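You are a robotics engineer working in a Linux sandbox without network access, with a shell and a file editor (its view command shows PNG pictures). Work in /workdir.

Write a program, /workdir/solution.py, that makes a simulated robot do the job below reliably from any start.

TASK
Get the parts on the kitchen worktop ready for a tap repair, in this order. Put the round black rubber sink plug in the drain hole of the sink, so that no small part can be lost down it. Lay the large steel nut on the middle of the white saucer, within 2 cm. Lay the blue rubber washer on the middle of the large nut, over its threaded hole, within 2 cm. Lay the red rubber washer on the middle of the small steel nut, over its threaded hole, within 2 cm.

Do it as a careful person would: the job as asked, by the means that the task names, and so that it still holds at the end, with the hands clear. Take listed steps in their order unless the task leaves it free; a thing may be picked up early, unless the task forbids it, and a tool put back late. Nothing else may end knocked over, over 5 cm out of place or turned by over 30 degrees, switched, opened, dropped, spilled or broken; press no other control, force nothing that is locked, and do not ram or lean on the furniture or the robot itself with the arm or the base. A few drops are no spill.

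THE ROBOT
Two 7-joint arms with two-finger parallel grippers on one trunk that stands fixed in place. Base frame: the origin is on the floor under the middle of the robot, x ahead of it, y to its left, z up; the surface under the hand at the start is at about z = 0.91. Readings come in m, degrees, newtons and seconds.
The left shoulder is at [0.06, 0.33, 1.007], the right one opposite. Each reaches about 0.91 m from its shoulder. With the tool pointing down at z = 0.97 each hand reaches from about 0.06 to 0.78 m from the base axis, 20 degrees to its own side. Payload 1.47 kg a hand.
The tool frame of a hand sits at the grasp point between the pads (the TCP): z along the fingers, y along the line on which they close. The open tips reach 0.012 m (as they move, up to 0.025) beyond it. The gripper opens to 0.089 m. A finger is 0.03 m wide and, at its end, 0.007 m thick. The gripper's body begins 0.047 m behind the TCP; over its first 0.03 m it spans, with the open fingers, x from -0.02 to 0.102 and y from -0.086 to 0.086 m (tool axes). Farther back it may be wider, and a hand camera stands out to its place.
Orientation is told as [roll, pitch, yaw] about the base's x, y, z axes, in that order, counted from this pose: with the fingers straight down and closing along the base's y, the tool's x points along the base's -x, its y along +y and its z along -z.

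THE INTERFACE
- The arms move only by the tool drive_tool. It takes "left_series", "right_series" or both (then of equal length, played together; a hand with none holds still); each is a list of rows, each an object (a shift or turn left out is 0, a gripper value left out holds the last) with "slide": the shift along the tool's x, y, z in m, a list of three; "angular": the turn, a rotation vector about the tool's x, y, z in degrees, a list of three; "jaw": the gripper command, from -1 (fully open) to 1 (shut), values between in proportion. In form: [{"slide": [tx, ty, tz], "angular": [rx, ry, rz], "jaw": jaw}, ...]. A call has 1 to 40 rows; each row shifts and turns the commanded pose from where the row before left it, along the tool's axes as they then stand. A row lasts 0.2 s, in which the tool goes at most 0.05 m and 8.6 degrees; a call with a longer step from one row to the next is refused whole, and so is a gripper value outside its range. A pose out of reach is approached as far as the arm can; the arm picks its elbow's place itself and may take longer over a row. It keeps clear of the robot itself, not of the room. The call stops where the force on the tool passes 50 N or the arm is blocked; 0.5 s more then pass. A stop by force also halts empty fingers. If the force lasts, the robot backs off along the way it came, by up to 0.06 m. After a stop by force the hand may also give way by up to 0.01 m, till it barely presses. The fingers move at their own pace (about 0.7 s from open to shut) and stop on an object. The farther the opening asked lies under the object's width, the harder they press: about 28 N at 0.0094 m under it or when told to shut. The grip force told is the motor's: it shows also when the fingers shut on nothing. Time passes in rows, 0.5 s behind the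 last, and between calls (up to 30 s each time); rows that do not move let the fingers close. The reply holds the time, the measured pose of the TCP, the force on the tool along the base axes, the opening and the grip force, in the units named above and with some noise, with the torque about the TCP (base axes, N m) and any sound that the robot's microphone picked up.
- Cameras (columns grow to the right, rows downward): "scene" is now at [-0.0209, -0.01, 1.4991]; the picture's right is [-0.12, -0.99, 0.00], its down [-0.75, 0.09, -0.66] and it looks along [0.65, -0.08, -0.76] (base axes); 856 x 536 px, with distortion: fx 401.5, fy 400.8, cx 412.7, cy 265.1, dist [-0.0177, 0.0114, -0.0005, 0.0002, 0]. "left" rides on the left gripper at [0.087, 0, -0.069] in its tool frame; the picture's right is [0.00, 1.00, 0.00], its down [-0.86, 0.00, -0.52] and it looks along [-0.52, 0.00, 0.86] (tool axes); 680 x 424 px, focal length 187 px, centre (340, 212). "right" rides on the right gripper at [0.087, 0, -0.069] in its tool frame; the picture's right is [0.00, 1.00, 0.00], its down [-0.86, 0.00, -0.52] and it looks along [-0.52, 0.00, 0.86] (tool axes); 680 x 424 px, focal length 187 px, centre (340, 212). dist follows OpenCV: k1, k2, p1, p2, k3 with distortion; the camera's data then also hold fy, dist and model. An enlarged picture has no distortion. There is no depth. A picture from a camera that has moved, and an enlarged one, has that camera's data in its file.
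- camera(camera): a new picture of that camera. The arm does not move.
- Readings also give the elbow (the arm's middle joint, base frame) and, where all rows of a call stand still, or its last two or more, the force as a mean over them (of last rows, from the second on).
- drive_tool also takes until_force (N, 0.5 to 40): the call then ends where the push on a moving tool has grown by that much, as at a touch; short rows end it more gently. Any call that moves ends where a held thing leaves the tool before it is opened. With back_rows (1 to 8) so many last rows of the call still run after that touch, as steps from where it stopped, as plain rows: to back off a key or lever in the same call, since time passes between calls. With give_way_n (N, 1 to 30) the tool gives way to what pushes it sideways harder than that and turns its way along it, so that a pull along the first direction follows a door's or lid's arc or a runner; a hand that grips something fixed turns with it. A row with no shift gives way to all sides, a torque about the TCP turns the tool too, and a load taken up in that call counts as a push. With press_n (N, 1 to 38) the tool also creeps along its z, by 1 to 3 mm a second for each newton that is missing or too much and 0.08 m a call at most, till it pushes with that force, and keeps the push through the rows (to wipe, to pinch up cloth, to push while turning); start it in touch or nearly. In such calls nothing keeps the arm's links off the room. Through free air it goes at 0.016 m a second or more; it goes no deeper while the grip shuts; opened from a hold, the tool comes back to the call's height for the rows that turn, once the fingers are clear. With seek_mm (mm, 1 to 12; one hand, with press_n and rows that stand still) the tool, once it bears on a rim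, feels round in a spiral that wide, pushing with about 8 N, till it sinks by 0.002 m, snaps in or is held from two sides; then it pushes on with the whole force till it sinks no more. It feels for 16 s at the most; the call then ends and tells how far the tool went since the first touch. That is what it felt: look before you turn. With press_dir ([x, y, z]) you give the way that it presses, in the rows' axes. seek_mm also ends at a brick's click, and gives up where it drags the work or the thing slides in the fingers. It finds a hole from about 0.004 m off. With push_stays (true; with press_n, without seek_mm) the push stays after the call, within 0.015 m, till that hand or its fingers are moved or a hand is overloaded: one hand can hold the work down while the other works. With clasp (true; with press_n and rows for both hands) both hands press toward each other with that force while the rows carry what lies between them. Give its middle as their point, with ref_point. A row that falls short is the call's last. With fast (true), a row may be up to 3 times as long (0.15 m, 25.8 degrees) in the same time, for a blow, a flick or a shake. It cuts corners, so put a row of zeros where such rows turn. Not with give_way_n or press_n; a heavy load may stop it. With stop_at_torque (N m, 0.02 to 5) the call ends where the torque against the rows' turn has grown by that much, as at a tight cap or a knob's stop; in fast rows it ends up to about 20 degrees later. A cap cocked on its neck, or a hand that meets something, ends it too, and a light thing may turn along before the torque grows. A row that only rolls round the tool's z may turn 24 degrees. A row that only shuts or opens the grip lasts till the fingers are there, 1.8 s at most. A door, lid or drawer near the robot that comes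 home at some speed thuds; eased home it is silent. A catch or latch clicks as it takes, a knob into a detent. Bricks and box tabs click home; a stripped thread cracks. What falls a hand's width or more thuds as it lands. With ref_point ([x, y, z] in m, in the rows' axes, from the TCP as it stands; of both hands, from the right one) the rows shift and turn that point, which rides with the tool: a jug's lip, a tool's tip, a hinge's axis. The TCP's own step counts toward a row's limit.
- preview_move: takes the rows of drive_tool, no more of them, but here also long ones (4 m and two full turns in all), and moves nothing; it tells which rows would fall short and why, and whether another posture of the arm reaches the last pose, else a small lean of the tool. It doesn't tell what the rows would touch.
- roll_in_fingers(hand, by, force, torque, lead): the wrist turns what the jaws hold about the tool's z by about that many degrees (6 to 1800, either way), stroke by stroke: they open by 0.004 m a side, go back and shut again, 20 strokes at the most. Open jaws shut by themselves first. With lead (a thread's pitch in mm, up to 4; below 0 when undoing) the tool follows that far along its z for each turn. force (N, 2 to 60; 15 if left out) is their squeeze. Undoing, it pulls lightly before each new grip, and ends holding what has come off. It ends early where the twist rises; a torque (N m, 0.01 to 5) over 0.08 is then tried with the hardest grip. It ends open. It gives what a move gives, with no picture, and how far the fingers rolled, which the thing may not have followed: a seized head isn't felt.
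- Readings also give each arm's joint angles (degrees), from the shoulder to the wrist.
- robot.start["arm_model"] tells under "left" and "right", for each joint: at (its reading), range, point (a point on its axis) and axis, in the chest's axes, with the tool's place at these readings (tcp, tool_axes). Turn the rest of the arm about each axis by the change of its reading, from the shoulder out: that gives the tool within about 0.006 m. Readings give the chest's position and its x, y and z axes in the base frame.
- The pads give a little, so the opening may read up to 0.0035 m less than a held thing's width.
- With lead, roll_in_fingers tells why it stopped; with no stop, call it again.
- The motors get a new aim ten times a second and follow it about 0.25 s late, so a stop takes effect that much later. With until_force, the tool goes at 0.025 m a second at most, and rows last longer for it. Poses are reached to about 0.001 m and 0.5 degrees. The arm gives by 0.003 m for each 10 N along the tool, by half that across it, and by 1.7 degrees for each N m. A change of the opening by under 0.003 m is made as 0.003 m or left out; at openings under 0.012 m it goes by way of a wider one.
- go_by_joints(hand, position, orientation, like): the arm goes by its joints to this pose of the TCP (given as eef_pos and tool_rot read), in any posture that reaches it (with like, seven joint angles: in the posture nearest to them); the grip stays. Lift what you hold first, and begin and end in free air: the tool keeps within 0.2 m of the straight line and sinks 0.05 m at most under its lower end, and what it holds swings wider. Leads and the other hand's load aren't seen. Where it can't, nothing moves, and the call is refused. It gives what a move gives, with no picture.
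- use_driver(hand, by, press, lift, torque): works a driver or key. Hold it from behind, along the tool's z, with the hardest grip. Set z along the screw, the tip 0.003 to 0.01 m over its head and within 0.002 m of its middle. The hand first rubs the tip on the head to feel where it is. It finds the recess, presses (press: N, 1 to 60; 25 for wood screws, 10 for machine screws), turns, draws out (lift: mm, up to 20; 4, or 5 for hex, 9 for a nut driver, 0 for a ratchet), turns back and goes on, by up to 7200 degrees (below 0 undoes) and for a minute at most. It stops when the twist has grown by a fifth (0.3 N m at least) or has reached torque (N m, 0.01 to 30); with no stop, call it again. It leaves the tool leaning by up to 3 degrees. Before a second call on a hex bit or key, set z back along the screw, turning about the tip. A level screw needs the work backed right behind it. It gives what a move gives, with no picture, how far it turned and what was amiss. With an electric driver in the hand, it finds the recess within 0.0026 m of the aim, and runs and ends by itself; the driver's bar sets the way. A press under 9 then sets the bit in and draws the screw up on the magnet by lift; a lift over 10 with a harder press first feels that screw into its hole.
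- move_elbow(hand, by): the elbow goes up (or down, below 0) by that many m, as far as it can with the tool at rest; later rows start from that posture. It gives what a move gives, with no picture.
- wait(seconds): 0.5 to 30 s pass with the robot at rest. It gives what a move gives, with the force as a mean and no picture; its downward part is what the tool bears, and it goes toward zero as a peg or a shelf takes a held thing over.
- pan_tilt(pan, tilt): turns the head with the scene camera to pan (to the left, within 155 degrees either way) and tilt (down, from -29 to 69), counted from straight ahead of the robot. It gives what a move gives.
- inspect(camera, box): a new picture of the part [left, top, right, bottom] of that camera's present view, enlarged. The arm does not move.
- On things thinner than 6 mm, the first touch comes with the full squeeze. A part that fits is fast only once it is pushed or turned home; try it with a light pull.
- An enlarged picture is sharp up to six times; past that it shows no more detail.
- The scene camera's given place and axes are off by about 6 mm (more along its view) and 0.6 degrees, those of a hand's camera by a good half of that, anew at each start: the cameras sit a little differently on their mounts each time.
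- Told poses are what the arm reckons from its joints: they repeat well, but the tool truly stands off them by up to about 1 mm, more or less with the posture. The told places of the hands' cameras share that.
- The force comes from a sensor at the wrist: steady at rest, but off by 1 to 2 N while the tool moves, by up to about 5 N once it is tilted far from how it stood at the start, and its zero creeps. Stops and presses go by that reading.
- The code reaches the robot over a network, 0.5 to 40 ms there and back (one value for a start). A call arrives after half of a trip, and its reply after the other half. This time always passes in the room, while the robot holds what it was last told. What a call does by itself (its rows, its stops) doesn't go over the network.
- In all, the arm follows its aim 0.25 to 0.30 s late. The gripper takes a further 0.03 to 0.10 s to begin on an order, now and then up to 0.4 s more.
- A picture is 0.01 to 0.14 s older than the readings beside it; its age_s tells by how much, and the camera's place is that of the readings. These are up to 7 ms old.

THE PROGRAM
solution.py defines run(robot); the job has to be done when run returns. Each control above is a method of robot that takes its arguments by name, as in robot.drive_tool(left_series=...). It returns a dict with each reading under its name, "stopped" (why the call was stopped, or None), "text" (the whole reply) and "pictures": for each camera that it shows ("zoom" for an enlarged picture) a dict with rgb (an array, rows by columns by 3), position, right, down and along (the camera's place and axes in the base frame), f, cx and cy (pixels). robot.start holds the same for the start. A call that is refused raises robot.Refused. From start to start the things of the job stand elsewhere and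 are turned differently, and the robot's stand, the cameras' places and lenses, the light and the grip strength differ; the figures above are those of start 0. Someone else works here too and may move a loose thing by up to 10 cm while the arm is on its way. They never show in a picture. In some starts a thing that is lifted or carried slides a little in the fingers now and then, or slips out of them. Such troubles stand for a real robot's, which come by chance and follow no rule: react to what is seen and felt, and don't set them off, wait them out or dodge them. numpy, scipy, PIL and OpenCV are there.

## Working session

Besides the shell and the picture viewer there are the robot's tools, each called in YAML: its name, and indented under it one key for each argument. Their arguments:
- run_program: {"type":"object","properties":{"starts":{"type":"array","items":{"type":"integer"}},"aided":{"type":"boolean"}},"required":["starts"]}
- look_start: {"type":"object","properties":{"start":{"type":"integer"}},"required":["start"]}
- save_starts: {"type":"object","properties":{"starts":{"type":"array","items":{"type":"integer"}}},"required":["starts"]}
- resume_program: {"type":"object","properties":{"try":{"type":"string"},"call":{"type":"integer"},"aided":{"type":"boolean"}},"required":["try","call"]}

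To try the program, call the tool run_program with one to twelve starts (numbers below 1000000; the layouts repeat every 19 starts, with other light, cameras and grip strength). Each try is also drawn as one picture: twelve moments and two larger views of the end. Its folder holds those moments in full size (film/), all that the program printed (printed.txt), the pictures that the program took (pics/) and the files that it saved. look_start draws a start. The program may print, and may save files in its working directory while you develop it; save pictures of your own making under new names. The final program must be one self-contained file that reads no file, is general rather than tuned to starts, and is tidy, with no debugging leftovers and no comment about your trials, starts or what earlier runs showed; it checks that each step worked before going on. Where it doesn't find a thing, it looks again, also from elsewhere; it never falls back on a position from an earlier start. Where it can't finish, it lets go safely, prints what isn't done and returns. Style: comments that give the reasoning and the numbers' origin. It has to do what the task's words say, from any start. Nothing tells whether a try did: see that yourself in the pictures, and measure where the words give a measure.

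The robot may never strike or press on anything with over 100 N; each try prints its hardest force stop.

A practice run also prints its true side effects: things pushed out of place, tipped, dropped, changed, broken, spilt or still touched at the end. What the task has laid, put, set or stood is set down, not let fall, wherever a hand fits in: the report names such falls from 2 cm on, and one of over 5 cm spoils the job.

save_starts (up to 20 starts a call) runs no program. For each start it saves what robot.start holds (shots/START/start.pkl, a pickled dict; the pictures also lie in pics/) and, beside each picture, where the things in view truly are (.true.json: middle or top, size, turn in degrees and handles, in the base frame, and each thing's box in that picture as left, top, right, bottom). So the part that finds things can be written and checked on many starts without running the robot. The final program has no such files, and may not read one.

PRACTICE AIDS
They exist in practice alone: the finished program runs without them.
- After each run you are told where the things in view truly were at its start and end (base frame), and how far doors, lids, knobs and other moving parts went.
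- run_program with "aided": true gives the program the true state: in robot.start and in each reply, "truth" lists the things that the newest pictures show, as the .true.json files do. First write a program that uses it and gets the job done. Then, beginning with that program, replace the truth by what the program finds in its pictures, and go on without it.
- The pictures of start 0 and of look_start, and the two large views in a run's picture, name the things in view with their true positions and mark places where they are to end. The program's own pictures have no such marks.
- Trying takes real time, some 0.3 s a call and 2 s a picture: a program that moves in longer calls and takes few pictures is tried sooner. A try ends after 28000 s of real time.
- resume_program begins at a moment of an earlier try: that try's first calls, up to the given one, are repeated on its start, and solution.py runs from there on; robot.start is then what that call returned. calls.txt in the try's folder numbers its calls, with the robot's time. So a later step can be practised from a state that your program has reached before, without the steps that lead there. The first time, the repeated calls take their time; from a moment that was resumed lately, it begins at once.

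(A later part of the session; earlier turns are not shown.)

```bash
cd /workdir && cat src/10_room.py src/40_things.py
```

```text
# --------------------------------------------------------------------------------------------------
# The kitchen. Sizes were triangulated from pictures; x and y count from the middle of the drain,
# z from the floor. The robot stands square to the worktop, so only the drain's place is unknown.
# --------------------------------------------------------------------------------------------------

WORKTOP_Z, SHEET_Z, BASIN_Z = 0.910, 0.912, 0.767
FRONT_EDGE, BACK_WALL = -0.295, 0.31
WORKTOP = (FRONT_EDGE, BACK_WALL, -1.355, 0.295)    # x from, to, y from, to
SHEET = (-0.21, 0.25, -0.505, 0.22)                 # the sink's steel sheet
BASIN = (-0.165, 0.165, -0.177, 0.18)

FIXTURE_BOXES = (                               # lowest corner, highest corner
    ((BACK_WALL, -3, 0), (3, 3, 3)),
    ((-3, 0.285, 0), (3, 3, 3)),                # left wall
    ((-0.85, 0.21, 0.6), (-0.42, 3, 1.45)),     # towels on it
    ((-0.34, -3, 0), (3, -1.31, 3)),            # tall cupboard with its handles
    ((-0.09, -3, 1.38), (3, 3, 3)),             # wall cupboards with their handles
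    ((-0.34, -3, 0), (-0.29, 3, 0.87)),         # handles under the worktop
    ((0.296, -0.468, 1.03), (3, -0.378, 1.12)),  # socket
    ((-0.017, 0.226, 0), (0.131, 3, 0.942)),    # sponge
)
FIXTURE_RODS = (                                # radius, corners of the middle line
    (0.023, (0.124, -0.319, 0.9), (0.124, -0.319, 1.062)),                          # tap
    (0.013, (0.135, -0.319, 1.062), (0.03, -0.319, 1.072)),                         # lever
    (0.014, (0.115, -0.3, 1.016), (0.024, -0.098, 1.051), (0.024, -0.1, 1.035)),    # spout
    (0.014, (0.106, -0.277, 1.02), (0.106, -0.277, 0.955), (0.091, -0.248, 0.955),  # cloth on it
     (0.091, -0.248, 1.025), (0.077, -0.219, 1.03), (0.077, -0.219, 0.955),
     (0.062, -0.19, 0.955), (0.062, -0.19, 1.035)),
    (0.02, (0.28, -0.423, 1.075), (0.3, -0.423, 1.075)),                            # mains plug
    (0.007, (0.27, -0.423, 1.075), (0.245, -0.423, 1.066), (0.228, -0.424, 1.035),  # its cord
     (0.238, -0.43, 0.975), (0.255, -0.47, 0.925), (0.245, -0.56, 0.915), (0.165, -0.895, 0.915)),
    (0.088, (0.135, -0.98, 0.9), (0.135, -0.98, 1.09)),                             # kettle
    (0.03, (0.159, -1.094, 0.95), (0.159, -1.094, 1.14)),                           # its handle
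    (0.02, (0.055, -1.052, 0.948), (0.1, -1.01, 0.948)),                            # its switch
    (0.036, (0.19, 0.255, 0.9), (0.19, 0.255, 1.15)),                               # two bottles
    (0.03, (0.273, 0.229, 0.9), (0.273, 0.229, 1.12)),
)


def inset(xy, rectangle):
    """How far points lie inside a rectangle (negative outside)."""
    x0, x1, y0, y1 = rectangle
    x, y = xy[..., 0], xy[..., 1]
    return np.minimum(np.minimum(x - x0, x1 - x), np.minimum(y - y0, y1 - y))


def from_box(points, low, high):
    beyond = np.maximum(low - points, points - high)
    return np.linalg.norm(np.maximum(beyond, 0), axis=-1) + np.minimum(beyond.max(-1), 0)


def from_line(points, a, b):
    along = np.subtract(b, a)
    share = np.clip((points - a) @ along / (along @ along), 0, 1)
    return np.linalg.norm(points - a - share[..., None] * along, axis=-1)


class Field:
    """A distance function tabulated on a grid, so that whole paths are quickly checked."""

    def __init__(self, distance, low, high, cell):
        self.low, self.cell = np.array(low), cell
        axes = [np.arange(a, b + cell, cell) for a, b in zip(low, high)]
        grid = np.stack(np.meshgrid(*axes, indexing="ij"), -1)
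        self.table = distance(grid.reshape(-1, 3)).reshape(grid.shape[:3]).astype(np.float32)

    def __call__(self, points):
        index = np.moveaxis((points - self.low) / self.cell, -1, 0)
        return ndimage.map_coordinates(self.table, index, order=1, mode="nearest")


class Kitchen:
    """Distances from points in the base frame to the furniture."""

    def __init__(self):
        self.origin = np.zeros(3)               # on the floor under the drain
        self.surveyed = False                   # whether a close look has borne that out
        self.field = Field(self.tabulate, (-0.9, -1.4, 0.72), (0.34, 0.32, 1.5), 0.0125)

    @staticmethod
    def tabulate(points):
        distance = np.min([from_box(points, *box) for box in FIXTURE_BOXES], axis=0)
        for radius, *corners in FIXTURE_RODS:
            for a, b in zip(corners, corners[1:]):
                distance = np.minimum(distance, from_line(points, a, b) - radius)
        return distance

    def from_fixtures(self, points):
        return self.field(points - self.origin)

    def from_counter(self, points):
        """Distance to the worktop and to the walls and floor of the basin."""
        local = points - self.origin
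        aside = np.maximum(inset(local, BASIN), FRONT_EDGE - local[..., 0])
        above = local[..., 2] - SHEET_Z
        rim = np.where((aside > 0) & (above > 0), np.hypot(aside, above), np.maximum(aside, above))
        return np.minimum(rim, local[..., 2] - BASIN_Z)

    def surface(self, xy):
        """Height of the counter or of the basin's floor at these places."""
        local = xy[..., :2] - self.origin[:2]
        return np.select([inset(local, BASIN) > 0, inset(local, SHEET) > 0], [BASIN_Z, SHEET_Z], WORKTOP_Z)

    def fall(self, points):
        """How far a thing that slipped at these points might fall; near the front edge, to the floor."""
        local = points - self.origin
        ground = np.where(inset(local, BASIN) > -0.02, BASIN_Z, WORKTOP_Z)
        return local[..., 2] - ground * np.clip((local[..., 0] - FRONT_EDGE) / 0.06, 0, 1)

    def share_in_sight(self, eyes, point):
        """For each eye, how much of a plug's breadth round the point no furniture hides."""
        rim = point + 0.02 * np.array([(1, 0, 0.4), (-1, 0, 0.4), (0, 1, 0.4), (0, -1, 0.4), (0, 0, 1)])
        rays = np.linspace(rim[:, None], eyes, 30)
        return (np.minimum(self.from_fixtures(rays), self.from_counter(rays)).min(0) > 0.002).mean(0)


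# --------------------------------------------------------------------------------------------------
# The loose things and how they are held. Sizes were measured in enlarged pictures.
# --------------------------------------------------------------------------------------------------

@dataclass(frozen=True)
class Grasp:
    width: float        # of the part between the fingers
    opening: float      # of the fingers on their way down
    squeeze: float      # how much under the width they are asked to shut: 8 N on rubber, 28 N on steel
    ledge: float        # height of what the open fingertips come down on
    gap: float          # by which the fingertips rise again; off a thin ring they would ride over it
    slant: float        # by how much the edge of a tilted fingertip may rise where it holds
    tilts: range        # degrees
    tilt_cost: float    # metres of room that a radian less of tilt is worth
    rolls: tuple = (0,)
    shares: tuple = (0,)    # places along the pads, from -1 to 1
    narrowed: float = 0     # opening at which they feel down again, in case they have met a step


@dataclass(frozen=True)
class Kind:
    name: str
    radius: float
    height: float
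    outlines: tuple     # the level outlines by which it is known: distance from its axis, height
    colour: str
    least_fit: float    # between the fit that it has in pictures and that of other shapes of its colour
    sides: int = 0      # 0 if it is round
    top: tuple = ()     # where other things may lie on it: distances from its axis, heights there
    leans: tuple = (0, 0)   # degrees between which it may lean after a fall
    grasp: Grasp = None


@dataclass
class Sighting:
    foot: np.ndarray    # the middle of its underside
    turn: float = 0.0   # heading that a flat of a nut faces
    size: float = 1.0   # over 1 if it looks larger, and so is nearer, than was supposed
    fit: float = 1.0    # share of its outlines that the picture bore out
    lean: np.ndarray = field(default_factory=partial(np.zeros, 3))      # a rotation vector, from level

    @property
    def axes(self):
        return Rotation.from_rotvec(self.lean).as_matrix()

    @property
    def tilt(self):
        return np.linalg.norm(self.lean)


# The plug is taken by its knob, which allows the steep tilts that get under and behind the tap.
PLUG = Kind("sink plug", 0.027, 0.026, ((0.026, 0.005), (0.0076, 0.0245)), "black", 0.4, leans=(0, 25),
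            grasp=Grasp(0.015, 0.028, 0.009, 0.007, 0, 0.008, range(-35, 66, 10), 0.004, (-25, 0, 25)))
# On its back it rests on knob and rim, leaning by 46 degrees, and is taken across the disc.
TIPPED_PLUG = Kind("tipped plug", 0.027, 0.005, ((0.0255, 0.005),), "black", 0.6, leans=(38, 55),
                   grasp=Grasp(0.053, 0.07, 0.007, -0.015, 0, 0.003, range(20, 81, 10), -0.05))
LARGE_NUT = Kind("large nut", 0.0145, 0.013, ((0.0126, 0.0125), (0.006, 0.0125)), "steel", 0.4, sides=6,
                 top=((0, 0.0135), (0.013, 0.013)), leans=(0, 35),
                 grasp=Grasp(0.025, 0.041, 0.009, 0, 0.004, 0.004, range(-30, 31, 10), 0.08))
# On its side it can be gripped in just one direction. The fingers come in tilted, to turn it flat.
STANDING_NUT = Kind("standing nut", 0.0145, 0.024, (), "steel", 0.58, sides=2,
                    grasp=replace(LARGE_NUT.grasp, tilts=range(30, 61, 10), tilt_cost=-0.02))
SMALL_NUT = Kind("small nut", 0.009, 0.008, ((0.008, 0.0075), (0.0036, 0.0075)), "steel", 0.52, sides=6,
                 top=((0, 0.0085), (0.008, 0.008)))
RING_GRASP = partial(Grasp, squeeze=0.0036, ledge=0, gap=0, slant=0.0015, tilts=range(-32, 33, 8),
                     tilt_cost=0.08, shares=(-0.6, 0, 0.6))
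BLUE_WASHER = Kind("blue washer", 0.0175, 0.003, ((0.0175, 0.002), (0.0069, 0.002)), "blue", 0.3,
                   leans=(0, 48), grasp=RING_GRASP(0.0342, 0.048, narrowed=0.0385))
RED_WASHER = Kind("red washer", 0.012, 0.003, ((0.0118, 0.002), (0.0046, 0.002)), "red", 0.3,
                  leans=(0, 48), grasp=RING_GRASP(0.0228, 0.037, narrowed=0.027))
SAUCER = Kind("saucer", 0.06, 0.018, ((0.0585, 0.0145), (0.0343, 0.0045)), "white", 0.3,
              top=((0.037, 0.038, 0.06), (0.0045, 0.0088, 0.018)))      # floor, step and slope, as felt
DRAIN = Kind("drain", 0.035, 0.0, ((0.0343, 0.0), (0.0207, 0.0)), "steel", 0.35, top=((0.035,), (0.0,)))
# The key tag is no part of the job, but the fingers must miss it.
KEY_TAG = Kind("key tag", 0.016, 0.003, ((0.0155, 0.002),), "green", 0.5)

WASHERS = (BLUE_WASHER, RED_WASHER)
TIPPED = {PLUG: TIPPED_PLUG, LARGE_NUT: STANDING_NUT}           # how they may land after a fall
LOOSE = (PLUG, SAUCER, LARGE_NUT, SMALL_NUT, *WASHERS, KEY_TAG)

# A thing, where it goes, and how far off the middle it may lie. That is less than the task's 0.02,
# so that the plug covers the whole hole and the washers lie firmly over the threads.
Step = namedtuple("Step", "kind target tolerance")
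STEPS = (Step(PLUG, DRAIN, 0.005), Step(LARGE_NUT, SAUCER, 0.01),
         Step(BLUE_WASHER, LARGE_NUT, 0.008), Step(RED_WASHER, SMALL_NUT, 0.006))

FEEL = 0.008            # the last stretch, which is made straight down and by touch
HOVER = 0.036           # from here the hand's camera has the thing in the middle of its picture
HEADINGS = np.arange(0, 360, 15)


def all_stances(headings, tilts, rolls=(0,), shares=(0,)):
    """Ways to hold a thing: rows of heading, tilt, roll, and where along the pads it sits (-1 to 1)."""
    return np.stack(np.meshgrid(headings, tilts, rolls, shares), -1).reshape(-1, 4) * (DEG, DEG, DEG, 1)


def upright(tilt):
    """The axis of a held thing, in the tool's axes; the pads square it up, whatever the roll."""
    return np.stack([np.sin(tilt), 0 * tilt, -np.cos(tilt)], -1)


def foot_in_tool(kind, stances):
    """Where the foot of a well-held thing is, in the tool's axes.

    A tilted fingertip has one corner lowest; the thing has to be near enough to that corner
    for the pad to reach down its side. Of two rolled fingers, one comes down before the other.
    """
    grasp, (_, tilt, roll, share) = kind.grasp, stances.T
    way, rise = np.where(tilt < 0, -1, 1), np.abs(np.tan(tilt)) + 1e-6
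    first, last = -grasp.slant * rise, np.minimum(FINGER_WIDTH * np.cos(tilt), grasp.slant / rise)
    ahead = (way * (first + last) + share * (last - first)) / 2
    below = grasp.ledge + grasp.gap + (grasp.opening / 2 + FINGER_TIP) * np.abs(np.sin(roll))
    return np.stack([ahead * np.cos(tilt) - below * np.sin(tilt) - way * FINGER_WIDTH / 2, 0 * tilt,
                     ahead * np.sin(tilt) + below * np.cos(tilt) + tip_length(grasp.width)], -1)


def approaches(kind, place, stances, held=None):
    """For each stance: the pose to hover at, halfway, where feeling begins, and with the thing in place."""
    empty = held is None
    held = foot_in_tool(kind, stances) if empty else held
    axes = place.axes @ tool_axes(np.insert(stances[:, :3], [0, 0, 0], 0, axis=1))
    gripped = 0.75 * kind.height                # the height at which rolled fingers straddle it
    middle = np.einsum("nij,nj->ni", axes, held + gripped * upright(stances[:, 1]))
    poses = as_poses(place.foot + gripped * place.axes[:, 2] - middle, axes)
    # Back out along the fingers, but rise enough to travel even when they lie nearly flat.
    back = -HOVER * axes[..., 2]
    back[:, 2] = np.maximum(back[:, 2], 0.024)
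    hover = shifted(poses, 0.005 * UP + back)
    # A held thing may have slid down in the fingers, so feeling begins higher with one.
    near = shifted(poses, (1 if empty else 2) * FEEL * UP)
    return np.stack([hover, (hover + near) / 2, near, poses], 1)


def squared(kind, sighting, stances):
    """The stances turned by as little as it takes for the pads to meet two flats of a nut."""
    stances = np.array(stances)
    if kind.sides:
        pitch = 2 * np.pi / kind.sides
        stances[..., 0] -= (stances[..., 0] - sighting.turn) % pitch - pitch / 2
    return stances


def fingertips(poses, grasp):
    """Points (poses, points, 3) that the fingertips sweep as they close."""
    outer = (grasp.narrowed or grasp.opening) / 2 + FINGER_TIP
    points = np.array([(x * FINGER_WIDTH, side * y, tip_length(grasp.width)) for side in (-1, 1)
                       for x in np.linspace(-0.5, 0.5, 9) for y in (grasp.width / 2, outer)])
    return poses[:, None, :3] + points @ tool_axes(poses).swapaxes(1, 2)


def finger_room(poses, opening, neighbours):
    """Room between the fingertips and (kind, sighting) pairs; those are seen closely, so it counts triple."""
    axes = tool_axes(poses)
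    tips = poses[:, :3] + tip_length(opening) * axes[..., 2]
    room = np.full(len(poses), AMPLE_ROOM)
    for kind, sighting in neighbours:
        offset = (sighting.foot - tips) * (1, 1, 0)
        across = np.abs((offset * axes[..., 1]).sum(1))
        along = np.sqrt(np.maximum((offset ** 2).sum(1) - across ** 2, 0))
        outer = opening / 2 + FINGER_TIP + 0.4 * kind.height
        distance = np.hypot(np.maximum(along - FINGER_WIDTH / 2, 0), np.maximum(across - outer, 0))
        room = np.minimum(room, LEAST_ROOM + 3 * (distance - kind.radius))
    return room
```

run_program:
  starts: [294,295,296,297,298,299,300,301,302,303,304,305]

```text
start 294: the program ran to its end; ended at 231 s after 160 calls; force stops 0; side effects: none; picture: runs/050_start294/film.png
truly, at the start (base frame, m): sink plug middle [0.559, -0.168, 0.925], turned -106.0 degrees; sink outlet top [0.525, 0.295, 0.767], turned -90.0 degrees; m sixteen nut middle [0.255, -0.561, 0.916], turned -64.0 degrees; saucer middle [0.305, -0.3, 0.919], turned -179.0 degrees; trap washer middle [0.273, -0.387, 0.911], turned -84.0 degrees; hose washer middle [0.294, -0.674, 0.911], turned -159.0 degrees; m ten nut middle [0.471, -0.625, 0.914], turned -111.0 degrees; key tag middle [0.32, -0.576, 0.911], turned 0.0 degrees; sponge middle [0.582, 0.55, 0.926]; kettle lid middle [0.661, -0.689, 1.136], turned to -0.0 degrees (shut 0.0, open 82.0); tea towel middle [0.021, 0.565, 1.019], its own corners [[0.029, 0.598, 0.643], [0.017, 0.54, 0.647], [-0.019, 0.55, 1.242], [0.023, 0.599, 1.228]], 4% lying open; kettle switch middle [0.58, -0.757, 0.948], turned to 0.0 degrees (shut 0.0, open 14.0); bottle cap middle [0.715, 0.55, 1.165], turned -48.0 degrees; kettle middle [0.666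, -0.714, 1.03], turned -78.0 degrees; washing-up liquid bottle middle [0.715, 0.55, 1.04], turned -48.0 degrees; kettle base middle [0.66, -0.685, 0.921], turned -78.0 degrees
truly, at the end (base frame, m): sink plug middle [0.526, 0.296, 0.78], turned -79.0 degrees; sink outlet top [0.525, 0.295, 0.767], turned -90.0 degrees; m sixteen nut middle [0.306, -0.3, 0.921], turned -31.0 degrees; saucer middle [0.305, -0.3, 0.919], turned -179.0 degrees; trap washer middle [0.306, -0.3, 0.929], turned -120.0 degrees; hose washer middle [0.472, -0.626, 0.919], turned 171.0 degrees; key tag middle [0.32, -0.576, 0.911], turned 0.0 degrees; sponge middle [0.582, 0.55, 0.926]; dishwasher rinse key middle [0.248, -0.276, 0.835], slid to -0.0 (shut 0.0, open 0.003); dishwasher quick key middle [0.248, -0.238, 0.835], slid to -0.0 (shut 0.0, open 0.003); tea towel middle [0.021, 0.565, 1.019], its own corners [[0.029, 0.598, 0.643], [0.017, 0.54, 0.647], [-0.019, 0.55, 1.242], [0.023, 0.599, 1.228]], 4% lying open; washing-up liquid bottle middle [0.715, 0.55, 1.04], turned -48.0 degrees; cutlery drawer middle [0.448, -0.79, 0.797], slid to 0.0 (shut 0.0, open 0.42); kettle switch middle [0.58, -0.757, 0.948], turned to 0.0 degrees (shut 0.0, open 14.0)
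truly, parts that move: kettle lid turns from 0 (shut) to 82 (open) degrees: -0 at the start, -0 to -0 on the way, -0 at the end; kettle switch turns from 0 (shut) to 14 (open) degrees: 0 at the start, 0 to 0 on the way, 0 at the end; cutlery drawer slides from 0 (shut) to 420 (open) mm: 0 at the start, 0 to 0 on the way, 0 at the end; tap lever turns from 0 (shut) to 28 (open) degrees: -0 at the start, -0 to -0 on the way, -0 at the end; soap pump slides from 0 (shut) to 13 (open) mm: -0 at the start, -0 to -0 on the way, -0 at the end; dishwasher start key slides from 0 (shut) to 3 (open) mm: -0 at the start, -0 to -0 on the way, -0 at the end; dishwasher eco key slides from 0 (shut) to 3 (open) mm: -0 at the start, -0 to -0 on the way, -0 at the end; dishwasher power key slides from 0 (shut) to 3 (open) mm: -0 at the start, -0 to -0 on the way, -0 at the end
Setback: it slipped out of the fingers.
The sink plug is on the drain, 0.001 m from its middle.
The large nut is on the saucer, 0.001 m from its middle.
The blue washer is on the large nut, 0.002 m from its middle.
The red washer is on the small nut, 0.002 m from its middle.

start 295: the program ran to its end; ended at 202 s after 127 calls; force stops 0; side effects: none; picture: runs/050_start295/film.png
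truly, at the start (base frame, m): sink plug middle [0.656, -0.083, 0.925], turned 63.0 degrees; sink outlet top [0.525, 0.345, 0.767], turned -90.0 degrees; m sixteen nut middle [0.501, -0.205, 0.916], turned -156.0 degrees; saucer middle [0.54, -0.328, 0.919], turned 154.0 degrees; trap washer middle [0.44, -0.286, 0.911], turned -86.0 degrees; hose washer middle [0.318, -0.239, 0.911], turned 130.0 degrees; m ten nut middle [0.514, -0.519, 0.914], turned 35.0 degrees; sponge middle [0.582, 0.6, 0.926]; dishwasher start key middle [0.248, -0.315, 0.815], slid to -0.0 (shut 0.0, open 0.003); key tag middle [0.32, -0.56, 0.911], turned 0.0 degrees; washing-up liquid bottle middle [0.715, 0.6, 1.04], turned -48.0 degrees; soap pump middle [0.791, 0.555, 1.125], slid to -0.0 (shut 0.0, open 0.013); hand soap bottle middle [0.798, 0.574, 1.001], turned -20.0 degrees; tap lever middle [0.623, 0.026, 1.064], turned to -0.0 degrees (shut 0.0, open 28.0); kettle cord middle [0.747, -0.266, 0.945]
truly, at the end (base frame, m): sink plug middle [0.524, 0.344, 0.78], turned 78.0 degrees; sink outlet top [0.525, 0.345, 0.767], turned -90.0 degrees; m sixteen nut middle [0.54, -0.328, 0.921], turned -149.0 degrees; saucer middle [0.54, -0.328, 0.919], turned 155.0 degrees; trap washer middle [0.54, -0.328, 0.929], turned -86.0 degrees; hose washer middle [0.514, -0.519, 0.919], turned 131.0 degrees; key tag middle [0.32, -0.56, 0.911], turned 0.0 degrees; dishwasher start key middle [0.248, -0.315, 0.815], slid to -0.0 (shut 0.0, open 0.003); cutlery drawer middle [0.448, -0.74, 0.797], slid to 0.0 (shut 0.0, open 0.42); sponge middle [0.582, 0.6, 0.926]; kettle switch middle [0.58, -0.707, 0.948], turned to 0.0 degrees (shut 0.0, open 14.0)
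truly, parts that move: dishwasher start key slides from 0 (shut) to 3 (open) mm: -0 at the start, -0 to -0 on the way, -0 at the end; soap pump slides from 0 (shut) to 13 (open) mm: -0 at the start, -0 to -0 on the way, -0 at the end; tap lever turns from 0 (shut) to 28 (open) degrees: -0 at the start, -0 to -0 on the way, -0 at the end; kettle switch turns from 0 (shut) to 14 (open) degrees: 0 at the start, 0 to 0 on the way, 0 at the end; kettle lid turns from 0 (shut) to 82 (open) degrees: -0 at the start, -0 to -0 on the way, -0 at the end; cutlery drawer slides from 0 (shut) to 420 (open) mm: 0 at the start, 0 to 0 on the way, 0 at the end; dishwasher power key slides from 0 (shut) to 3 (open) mm: -0 at the start, -0 to -0 on the way, -0 at the end; dishwasher door turns from 0 (shut) to 89 (open) degrees: 0 at the start, 0 to 0 on the way, 0 at the end
The sink plug is on the drain, 0.002 m from its middle.
The large nut is on the saucer, 0.000 m from its middle.
The blue washer is on the large nut, 0.001 m from its middle.
The red washer is on the small nut, 0.000 m from its middle.

start 296: the program ran to its end; ended at 310 s after 190 calls; force stops 0; side effects: none; picture: runs/050_start296/film.png
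truly, at the start (base frame, m): sink plug middle [0.78, -0.046, 0.925], turned -125.0 degrees; sink outlet top [0.575, 0.295, 0.767], turned -90.0 degrees; m sixteen nut middle [0.329, -0.493, 0.916], turned -1.0 degrees; saucer middle [0.583, -0.391, 0.919], turned -8.0 degrees; trap washer middle [0.354, -0.234, 0.911], turned -29.0 degrees; hose washer middle [0.385, -0.595, 0.911], turned 133.0 degrees; m ten nut middle [0.478, -0.45, 0.914], turned -147.0 degrees; key tag middle [0.37, -0.51, 0.911], turned 0.0 degrees; tea towel middle [0.071, 0.565, 1.019], its own corners [[0.079, 0.598, 0.643], [0.067, 0.54, 0.647], [0.031, 0.55, 1.242], [0.073, 0.599, 1.228]], 4% lying open; kettle lid middle [0.711, -0.689, 1.136], turned to -0.0 degrees (shut 0.0, open 82.0); dishwasher start key middle [0.298, -0.365, 0.815], slid to -0.0 (shut 0.0, open 0.003); dishwasher rinse key middle [0.298, -0.276, 0.835], slid to -0.0 (shut 0.0, open 0.003); sponge middle [0.632, 0.55, 0.926]; kettle switch middle [0.63, -0.757, 0.948], turned to 0.0 degrees (shut 0.0, open 14.0); kettle middle [0.716, -0.714, 1.03], turned -78.0 degrees; dishwasher quick key middle [0.298, -0.238, 0.835], slid to -0.0 (shut 0.0, open 0.003)
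truly, at the end (base frame, m): sink outlet top [0.575, 0.295, 0.767], turned -90.0 degrees; m sixteen nut middle [0.584, -0.391, 0.921], turned 17.0 degrees; saucer middle [0.583, -0.391, 0.919], turned -8.0 degrees; trap washer middle [0.584, -0.391, 0.929], turned -53.0 degrees; hose washer middle [0.479, -0.45, 0.919], turned 145.0 degrees; m ten nut middle [0.478, -0.45, 0.914], turned -147.0 degrees; key tag middle [0.37, -0.51, 0.911], turned 0.0 degrees; dishwasher start key middle [0.298, -0.365, 0.815], slid to -0.0 (shut 0.0, open 0.003); tea towel middle [0.071, 0.565, 1.019], its own corners [[0.079, 0.598, 0.643], [0.067, 0.54, 0.647], [0.031, 0.55, 1.242], [0.073, 0.599, 1.228]], 4% lying open; sponge middle [0.632, 0.55, 0.926]; checked hand towel middle [-0.058, 0.571, 1.023], its own corners [[-0.165, 0.56, 0.655], [-0.003, 0.545, 0.656], [-0.076, 0.521, 1.222], [-0.048, 0.599, 1.219]], 5% lying open; washing-up liquid bottle middle [0.765, 0.55, 1.04], turned -48.0 degrees; cutlery drawer middle [0.498, -0.79, 0.797], slid to 0.0 (shut 0.0, open 0.42)
truly, parts that move: kettle lid turns from 0 (shut) to 82 (open) degrees: -0 at the start, -0 to -0 on the way, -0 at the end; dishwasher start key slides from 0 (shut) to 3 (open) mm: -0 at the start, -0 to -0 on the way, -0 at the end; dishwasher rinse key slides from 0 (shut) to 3 (open) mm: -0 at the start, -0 to -0 on the way, -0 at the end; kettle switch turns from 0 (shut) to 14 (open) degrees: 0 at the start, 0 to 0 on the way, 0 at the end; dishwasher quick key slides from 0 (shut) to 3 (open) mm: -0 at the start, -0 to -0 on the way, -0 at the end; dishwasher eco key slides from 0 (shut) to 3 (open) mm: -0 at the start, -0 to -0 on the way, -0 at the end; dishwasher power key slides from 0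 (shut) to 3 (open) mm: -0 at the start, -0 to -0 on the way, -0 at the end; cutlery drawer slides from 0 (shut) to 420 (open) mm: 0 at the start, 0 to 0 on the way, 0 at the end
The sink plug is on the drain, 0.005 m from its middle.
The large nut is on the saucer, 0.001 m from its middle.
The blue washer is on the large nut, 0.001 m from its middle.
The red washer is on the small nut, 0.001 m from its middle.

start 297: the program ran to its end; ended at 223 s after 146 calls; force stops 0; side effects: none; picture: runs/050_start297/film.png
truly, at the start (base frame, m): sink plug middle [0.735, 0.205, 0.925], turned -30.0 degrees; sink outlet top [0.525, 0.445, 0.767], turned -90.0 degrees; m sixteen nut middle [0.375, -0.476, 0.916], turned -140.0 degrees; saucer middle [0.567, -0.277, 0.919], turned 173.0 degrees; trap washer middle [0.371, -0.102, 0.911], turned -92.0 degrees; hose washer middle [0.376, -0.352, 0.911], turned -159.0 degrees; m ten nut middle [0.299, -0.524, 0.914], turned 87.0 degrees; tap lever middle [0.623, 0.126, 1.064], turned to -0.0 degrees (shut 0.0, open 28.0); kettle lid middle [0.661, -0.539, 1.136], turned to -0.0 degrees (shut 0.0, open 82.0); key tag middle [0.32, -0.494, 0.911], turned 0.0 degrees; dish cloth middle [0.608, 0.205, 0.997], its own corners [[0.633, 0.17, 0.944], [0.598, 0.256, 0.957], [0.579, 0.251, 0.958], [0.611, 0.164, 0.945]], 20% lying open; kettle middle [0.666, -0.564, 1.03], turned -78.0 degrees; kettle switch middle [0.58, -0.607, 0.948], turned to 0.0 degrees (shut 0.0, open 14.0); kettle base middle [0.66, -0.535, 0.921], turned -78.0 degrees; dishwasher start key middle [0.248, -0.215, 0.815], slid to -0.0 (shut 0.0, open 0.003)
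truly, at the end (base frame, m): sink plug middle [0.524, 0.445, 0.78], turned 25.0 degrees; sink outlet top [0.525, 0.445, 0.767], turned -90.0 degrees; m sixteen nut middle [0.567, -0.277, 0.921], turned -144.0 degrees; saucer middle [0.567, -0.277, 0.919], turned 173.0 degrees; trap washer middle [0.568, -0.277, 0.929], turned -110.0 degrees; hose washer middle [0.299, -0.525, 0.919], turned 177.0 degrees; m ten nut middle [0.299, -0.524, 0.914], turned 87.0 degrees; key tag middle [0.32, -0.494, 0.911], turned 0.0 degrees; cutlery drawer middle [0.448, -0.64, 0.797], slid to 0.0 (shut 0.0, open 0.42); dishwasher start key middle [0.248, -0.215, 0.815], slid to -0.0 (shut 0.0, open 0.003); kettle switch middle [0.58, -0.607, 0.948], turned to 0.0 degrees (shut 0.0, open 14.0); sponge middle [0.582, 0.7, 0.926]; portion drawer middle [0.443, -0.64, 0.673], slid to 0.0 (shut 0.0, open 0.42); kettle middle [0.666, -0.564, 1.03], turned -78.0 degrees
truly, parts that move: tap lever turns from 0 (shut) to 28 (open) degrees: -0 at the start, -0 to -0 on the way, -0 at the end; kettle lid turns from 0 (shut) to 82 (open) degrees: -0 at the start, -0 to -0 on the way, -0 at the end; kettle switch turns from 0 (shut) to 14 (open) degrees: 0 at the start, 0 to 0 on the way, 0 at the end; dishwasher start key slides from 0 (shut) to 3 (open) mm: -0 at the start, -0 to -0 on the way, -0 at the end; cutlery drawer slides from 0 (shut) to 420 (open) mm: 0 at the start, 0 to 0 on the way, 0 at the end; portion drawer slides from 0 (shut) to 420 (open) mm: 0 at the start, 0 to 0 on the way, 0 at the end; dishwasher rinse key slides from 0 (shut) to 3 (open) mm: -0 at the start, -0 to -0 on the way, -0 at the end; soap pump slides from 0 (shut) to 13 (open) mm: -0 at the start, -0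 to -0 on the way, -0 at the end
The sink plug is on the drain, 0.001 m from its middle.
The large nut is on the saucer, 0.000 m from its middle.
The blue washer is on the large nut, 0.001 m from its middle.
The red washer is on the small nut, 0.001 m from its middle.

start 298: the program ran to its end; ended at 228 s after 141 calls; force stops 0; side effects: none; picture: runs/050_start298/film.png
truly, at the start (base frame, m): sink outlet top [0.575, 0.345, 0.767], turned -90.0 degrees; m sixteen nut middle [0.587, -0.327, 0.916], turned 178.0 degrees; saucer middle [0.475, -0.524, 0.919], turned -93.0 degrees; trap washer middle [0.475, -0.341, 0.911], turned -54.0 degrees; hose washer middle [0.376, -0.305, 0.911], turned -1.0 degrees; m ten nut middle [0.386, -0.333, 0.914], turned -95.0 degrees; tap lever middle [0.673, 0.026, 1.064], turned to -0.0 degrees (shut 0.0, open 28.0); key tag middle [0.37, -0.449, 0.911], turned 0.0 degrees; dish cloth middle [0.658, 0.105, 0.997], its own corners [[0.683, 0.07, 0.944], [0.648, 0.156, 0.957], [0.629, 0.151, 0.958], [0.661, 0.064, 0.945]], 20% lying open; dishwasher start key middle [0.298, -0.315, 0.815], slid to -0.0 (shut 0.0, open 0.003); dishwasher eco key middle [0.298, -0.15, 0.835], slid to -0.0 (shut 0.0, open 0.003); kettle plug middle [0.879, -0.078, 1.075], turned -90.0 degrees
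truly, at the end (base frame, m): sink outlet top [0.575, 0.345, 0.767], turned -90.0 degrees; m sixteen nut middle [0.474, -0.523, 0.921], turned 133.0 degrees; saucer middle [0.475, -0.524, 0.919], turned -93.0 degrees; trap washer middle [0.473, -0.523, 0.929], turned -72.0 degrees; hose washer middle [0.386, -0.333, 0.919], turned 25.0 degrees; m ten nut middle [0.386, -0.333, 0.914], turned -95.0 degrees; key tag middle [0.37, -0.449, 0.911], turned 0.0 degrees; dishwasher start key middle [0.298, -0.315, 0.815], slid to -0.0 (shut 0.0, open 0.003); sponge middle [0.632, 0.6, 0.926]; dishwasher rinse key middle [0.298, -0.226, 0.835], slid to -0.0 (shut 0.0, open 0.003); dishwasher quick key middle [0.298, -0.188, 0.835], slid to -0.0 (shut 0.0, open 0.003); cutlery drawer middle [0.498, -0.74, 0.797], slid to 0.0 (shut 0.0, open 0.42); dishwasher eco key middle [0.298, -0.15, 0.835], slid to -0.0 (shut 0.0, open 0.003)
truly, parts that move: tap lever turns from 0 (shut) to 28 (open) degrees: -0 at the start, -0 to -0 on the way, -0 at the end; dishwasher start key slides from 0 (shut) to 3 (open) mm: -0 at the start, -0 to -0 on the way, -0 at the end; dishwasher eco key slides from 0 (shut) to 3 (open) mm: -0 at the start, -0 to -0 on the way, -0 at the end; cutlery drawer slides from 0 (shut) to 420 (open) mm: 0 at the start, 0 to 0 on the way, 0 at the end; soap pump slides from 0 (shut) to 13 (open) mm: -0 at the start, -0 to -0 on the way, -0 at the end; dishwasher rinse key slides from 0 (shut) to 3 (open) mm: -0 at the start, -0 to -0 on the way, -0 at the end; dishwasher quick key slides from 0 (shut) to 3 (open) mm: -0 at the start, -0 to -0 on the way, -0 at the end; kettle lid turns from 0 (shut) to 82 (open) degrees: -0 at the start, -0 to -0 on the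 way, -0 at the end
The sink plug is on the drain, 0.002 m from its middle.
The large nut is on the saucer, 0.002 m from its middle.
The blue washer is on the large nut, 0.001 m from its middle.
The red washer is on the small nut, 0.000 m from its middle.

start 299: the program ran to its end; ended at 208 s after 129 calls; force stops 0; side effects: none; picture: runs/050_start299/film.png
truly, at the start (base frame, m): sink plug middle [0.511, -0.094, 0.925], turned 31.0 degrees; sink outlet top [0.525, 0.345, 0.767], turned -90.0 degrees; m sixteen nut middle [0.276, -0.333, 0.916], turned -53.0 degrees; saucer middle [0.53, -0.371, 0.919], turned 63.0 degrees; trap washer middle [0.38, -0.26, 0.911], turned -66.0 degrees; hose washer middle [0.279, -0.296, 0.911], turned 77.0 degrees; m ten nut middle [0.524, -0.216, 0.914], turned -62.0 degrees; key tag middle [0.32, -0.439, 0.911], turned 0.0 degrees; kettle lid middle [0.661, -0.639, 1.136], turned to -0.0 degrees (shut 0.0, open 82.0); tap lever middle [0.623, 0.026, 1.064], turned to -0.0 degrees (shut 0.0, open 28.0); dish cloth middle [0.608, 0.105, 0.997], its own corners [[0.633, 0.07, 0.944], [0.598, 0.156, 0.957], [0.579, 0.151, 0.958], [0.611, 0.064, 0.945]], 20% lying open; kettle middle [0.666, -0.664, 1.03], turned -78.0 degrees; kettle switch middle [0.58, -0.707, 0.948], turned to 0.0 degrees (shut 0.0, open 14.0); kettle base middle [0.66, -0.635, 0.921], turned -78.0 degrees; dishwasher start key middle [0.248, -0.315, 0.815], slid to -0.0 (shut 0.0, open 0.003)
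truly, at the end (base frame, m): sink plug middle [0.524, 0.345, 0.78], turned 46.0 degrees; sink outlet top [0.525, 0.345, 0.767], turned -90.0 degrees; m sixteen nut middle [0.531, -0.371, 0.921], turned -126.0 degrees; saucer middle [0.53, -0.371, 0.919], turned 63.0 degrees; trap washer middle [0.532, -0.371, 0.929], turned -80.0 degrees; hose washer middle [0.525, -0.215, 0.919], turned 88.0 degrees; m ten nut middle [0.524, -0.216, 0.914], turned -62.0 degrees; key tag middle [0.32, -0.439, 0.911], turned 0.0 degrees; tea towel middle [0.021, 0.615, 1.019], its own corners [[0.029, 0.648, 0.643], [0.017, 0.59, 0.647], [-0.019, 0.6, 1.242], [0.023, 0.649, 1.228]], 4% lying open; dishwasher start key middle [0.248, -0.315, 0.815], slid to -0.0 (shut 0.0, open 0.003); sponge middle [0.582, 0.6, 0.926]; cutlery drawer middle [0.448, -0.74, 0.797], slid to 0.0 (shut 0.0, open 0.42); kettle switch middle [0.58, -0.707, 0.948], turned to 0.0 degrees (shut 0.0, open 14.0); washing-up liquid bottle middle [0.715, 0.6, 1.04], turned -48.0 degrees
truly, parts that move: kettle lid turns from 0 (shut) to 82 (open) degrees: -0 at the start, -0 to -0 on the way, -0 at the end; tap lever turns from 0 (shut) to 28 (open) degrees: -0 at the start, -0 to -0 on the way, -0 at the end; kettle switch turns from 0 (shut) to 14 (open) degrees: 0 at the start, 0 to 0 on the way, 0 at the end; dishwasher start key slides from 0 (shut) to 3 (open) mm: -0 at the start, -0 to -0 on the way, -0 at the end; cutlery drawer slides from 0 (shut) to 420 (open) mm: 0 at the start, 0 to 0 on the way, 0 at the end; dishwasher door turns from 0 (shut) to 89 (open) degrees: 0 at the start, 0 to 0 on the way, 0 at the end
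The sink plug is on the drain, 0.001 m from its middle.
The large nut is on the saucer, 0.001 m from its middle.
The blue washer is on the large nut, 0.001 m from its middle.
The red washer is on the small nut, 0.001 m from its middle.

start 300: the program ran to its end; ended at 245 s after 152 calls; force stops 0; side effects: none; picture: runs/050_start300/film.png
truly, at the start (base frame, m): sink plug middle [0.697, -0.124, 0.925], turned -14.0 degrees; sink outlet top [0.575, 0.345, 0.767], turned -90.0 degrees; m sixteen nut middle [0.604, -0.207, 0.916], turned 68.0 degrees; saucer middle [0.437, -0.241, 0.919], turned 121.0 degrees; trap washer middle [0.403, -0.349, 0.911], turned -45.0 degrees; hose washer middle [0.303, -0.329, 0.911], turned -52.0 degrees; m ten nut middle [0.396, -0.568, 0.914], turned -5.0 degrees; key tag middle [0.37, -0.498, 0.911], turned 0.0 degrees; tap lever middle [0.673, 0.026, 1.064], turned to -0.0 degrees (shut 0.0, open 28.0); dishwasher start key middle [0.298, -0.315, 0.815], slid to -0.0 (shut 0.0, open 0.003); dish cloth middle [0.658, 0.105, 0.997], its own corners [[0.683, 0.07, 0.944], [0.648, 0.156, 0.957], [0.629, 0.151, 0.958], [0.661, 0.064, 0.945]], 20% lying open
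truly, at the end (base frame, m): sink plug middle [0.573, 0.344, 0.78], turned 4.0 degrees; sink outlet top [0.575, 0.345, 0.767], turned -90.0 degrees; m sixteen nut middle [0.436, -0.241, 0.921], turned 49.0 degrees; saucer middle [0.437, -0.241, 0.919], turned 120.0 degrees; trap washer middle [0.434, -0.241, 0.929], turned -37.0 degrees; hose washer middle [0.397, -0.568, 0.919], turned -76.0 degrees; m ten nut middle [0.396, -0.568, 0.914], turned -5.0 degrees; key tag middle [0.37, -0.498, 0.911], turned 0.0 degrees; tea towel middle [0.071, 0.615, 1.019], its own corners [[0.079, 0.648, 0.643], [0.067, 0.59, 0.647], [0.031, 0.6, 1.242], [0.073, 0.649, 1.228]], 4% lying open; dishwasher start key middle [0.298, -0.315, 0.815], slid to -0.0 (shut 0.0, open 0.003); dishwasher quick key middle [0.298, -0.188, 0.835], slid to -0.0 (shut 0.0, open 0.003); cutlery drawer middle [0.498, -0.74, 0.797], slid to 0.0 (shut 0.0, open 0.42); dishwasher eco key middle [0.298, -0.15, 0.835], slid to -0.0 (shut 0.0, open 0.003)
truly, parts that move: tap lever turns from 0 (shut) to 28 (open) degrees: -0 at the start, -0 to -0 on the way, -0 at the end; dishwasher start key slides from 0 (shut) to 3 (open) mm: -0 at the start, -0 to -0 on the way, -0 at the end; cutlery drawer slides from 0 (shut) to 420 (open) mm: 0 at the start, 0 to 0 on the way, 0 at the end; soap pump slides from 0 (shut) to 13 (open) mm: -0 at the start, -0 to -0 on the way, -0 at the end; dishwasher quick key slides from 0 (shut) to 3 (open) mm: -0 at the start, -0 to -0 on the way, -0 at the end; dishwasher eco key slides from 0 (shut) to 3 (open) mm: -0 at the start, -0 to -0 on the way, -0 at the end; dishwasher power key slides from 0 (shut) to 3 (open) mm: -0 at the start, -0 to -0 on the way, -0 at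 the end; kettle switch turns from 0 (shut) to 14 (open) degrees: 0 at the start, 0 to 0 on the way, 0 at the end
Setback: it slipped out of the fingers.
Setback: it slipped out of the fingers.
The sink plug is on the drain, 0.002 m from its middle.
The large nut is on the saucer, 0.002 m from its middle.
The blue washer is on the large nut, 0.001 m from its middle.
The red washer is on the small nut, 0.001 m from its middle.

start 301: the program ran to its end; ended at 210 s after 125 calls; force stops 0; side effects: none; picture: runs/050_start301/film.png
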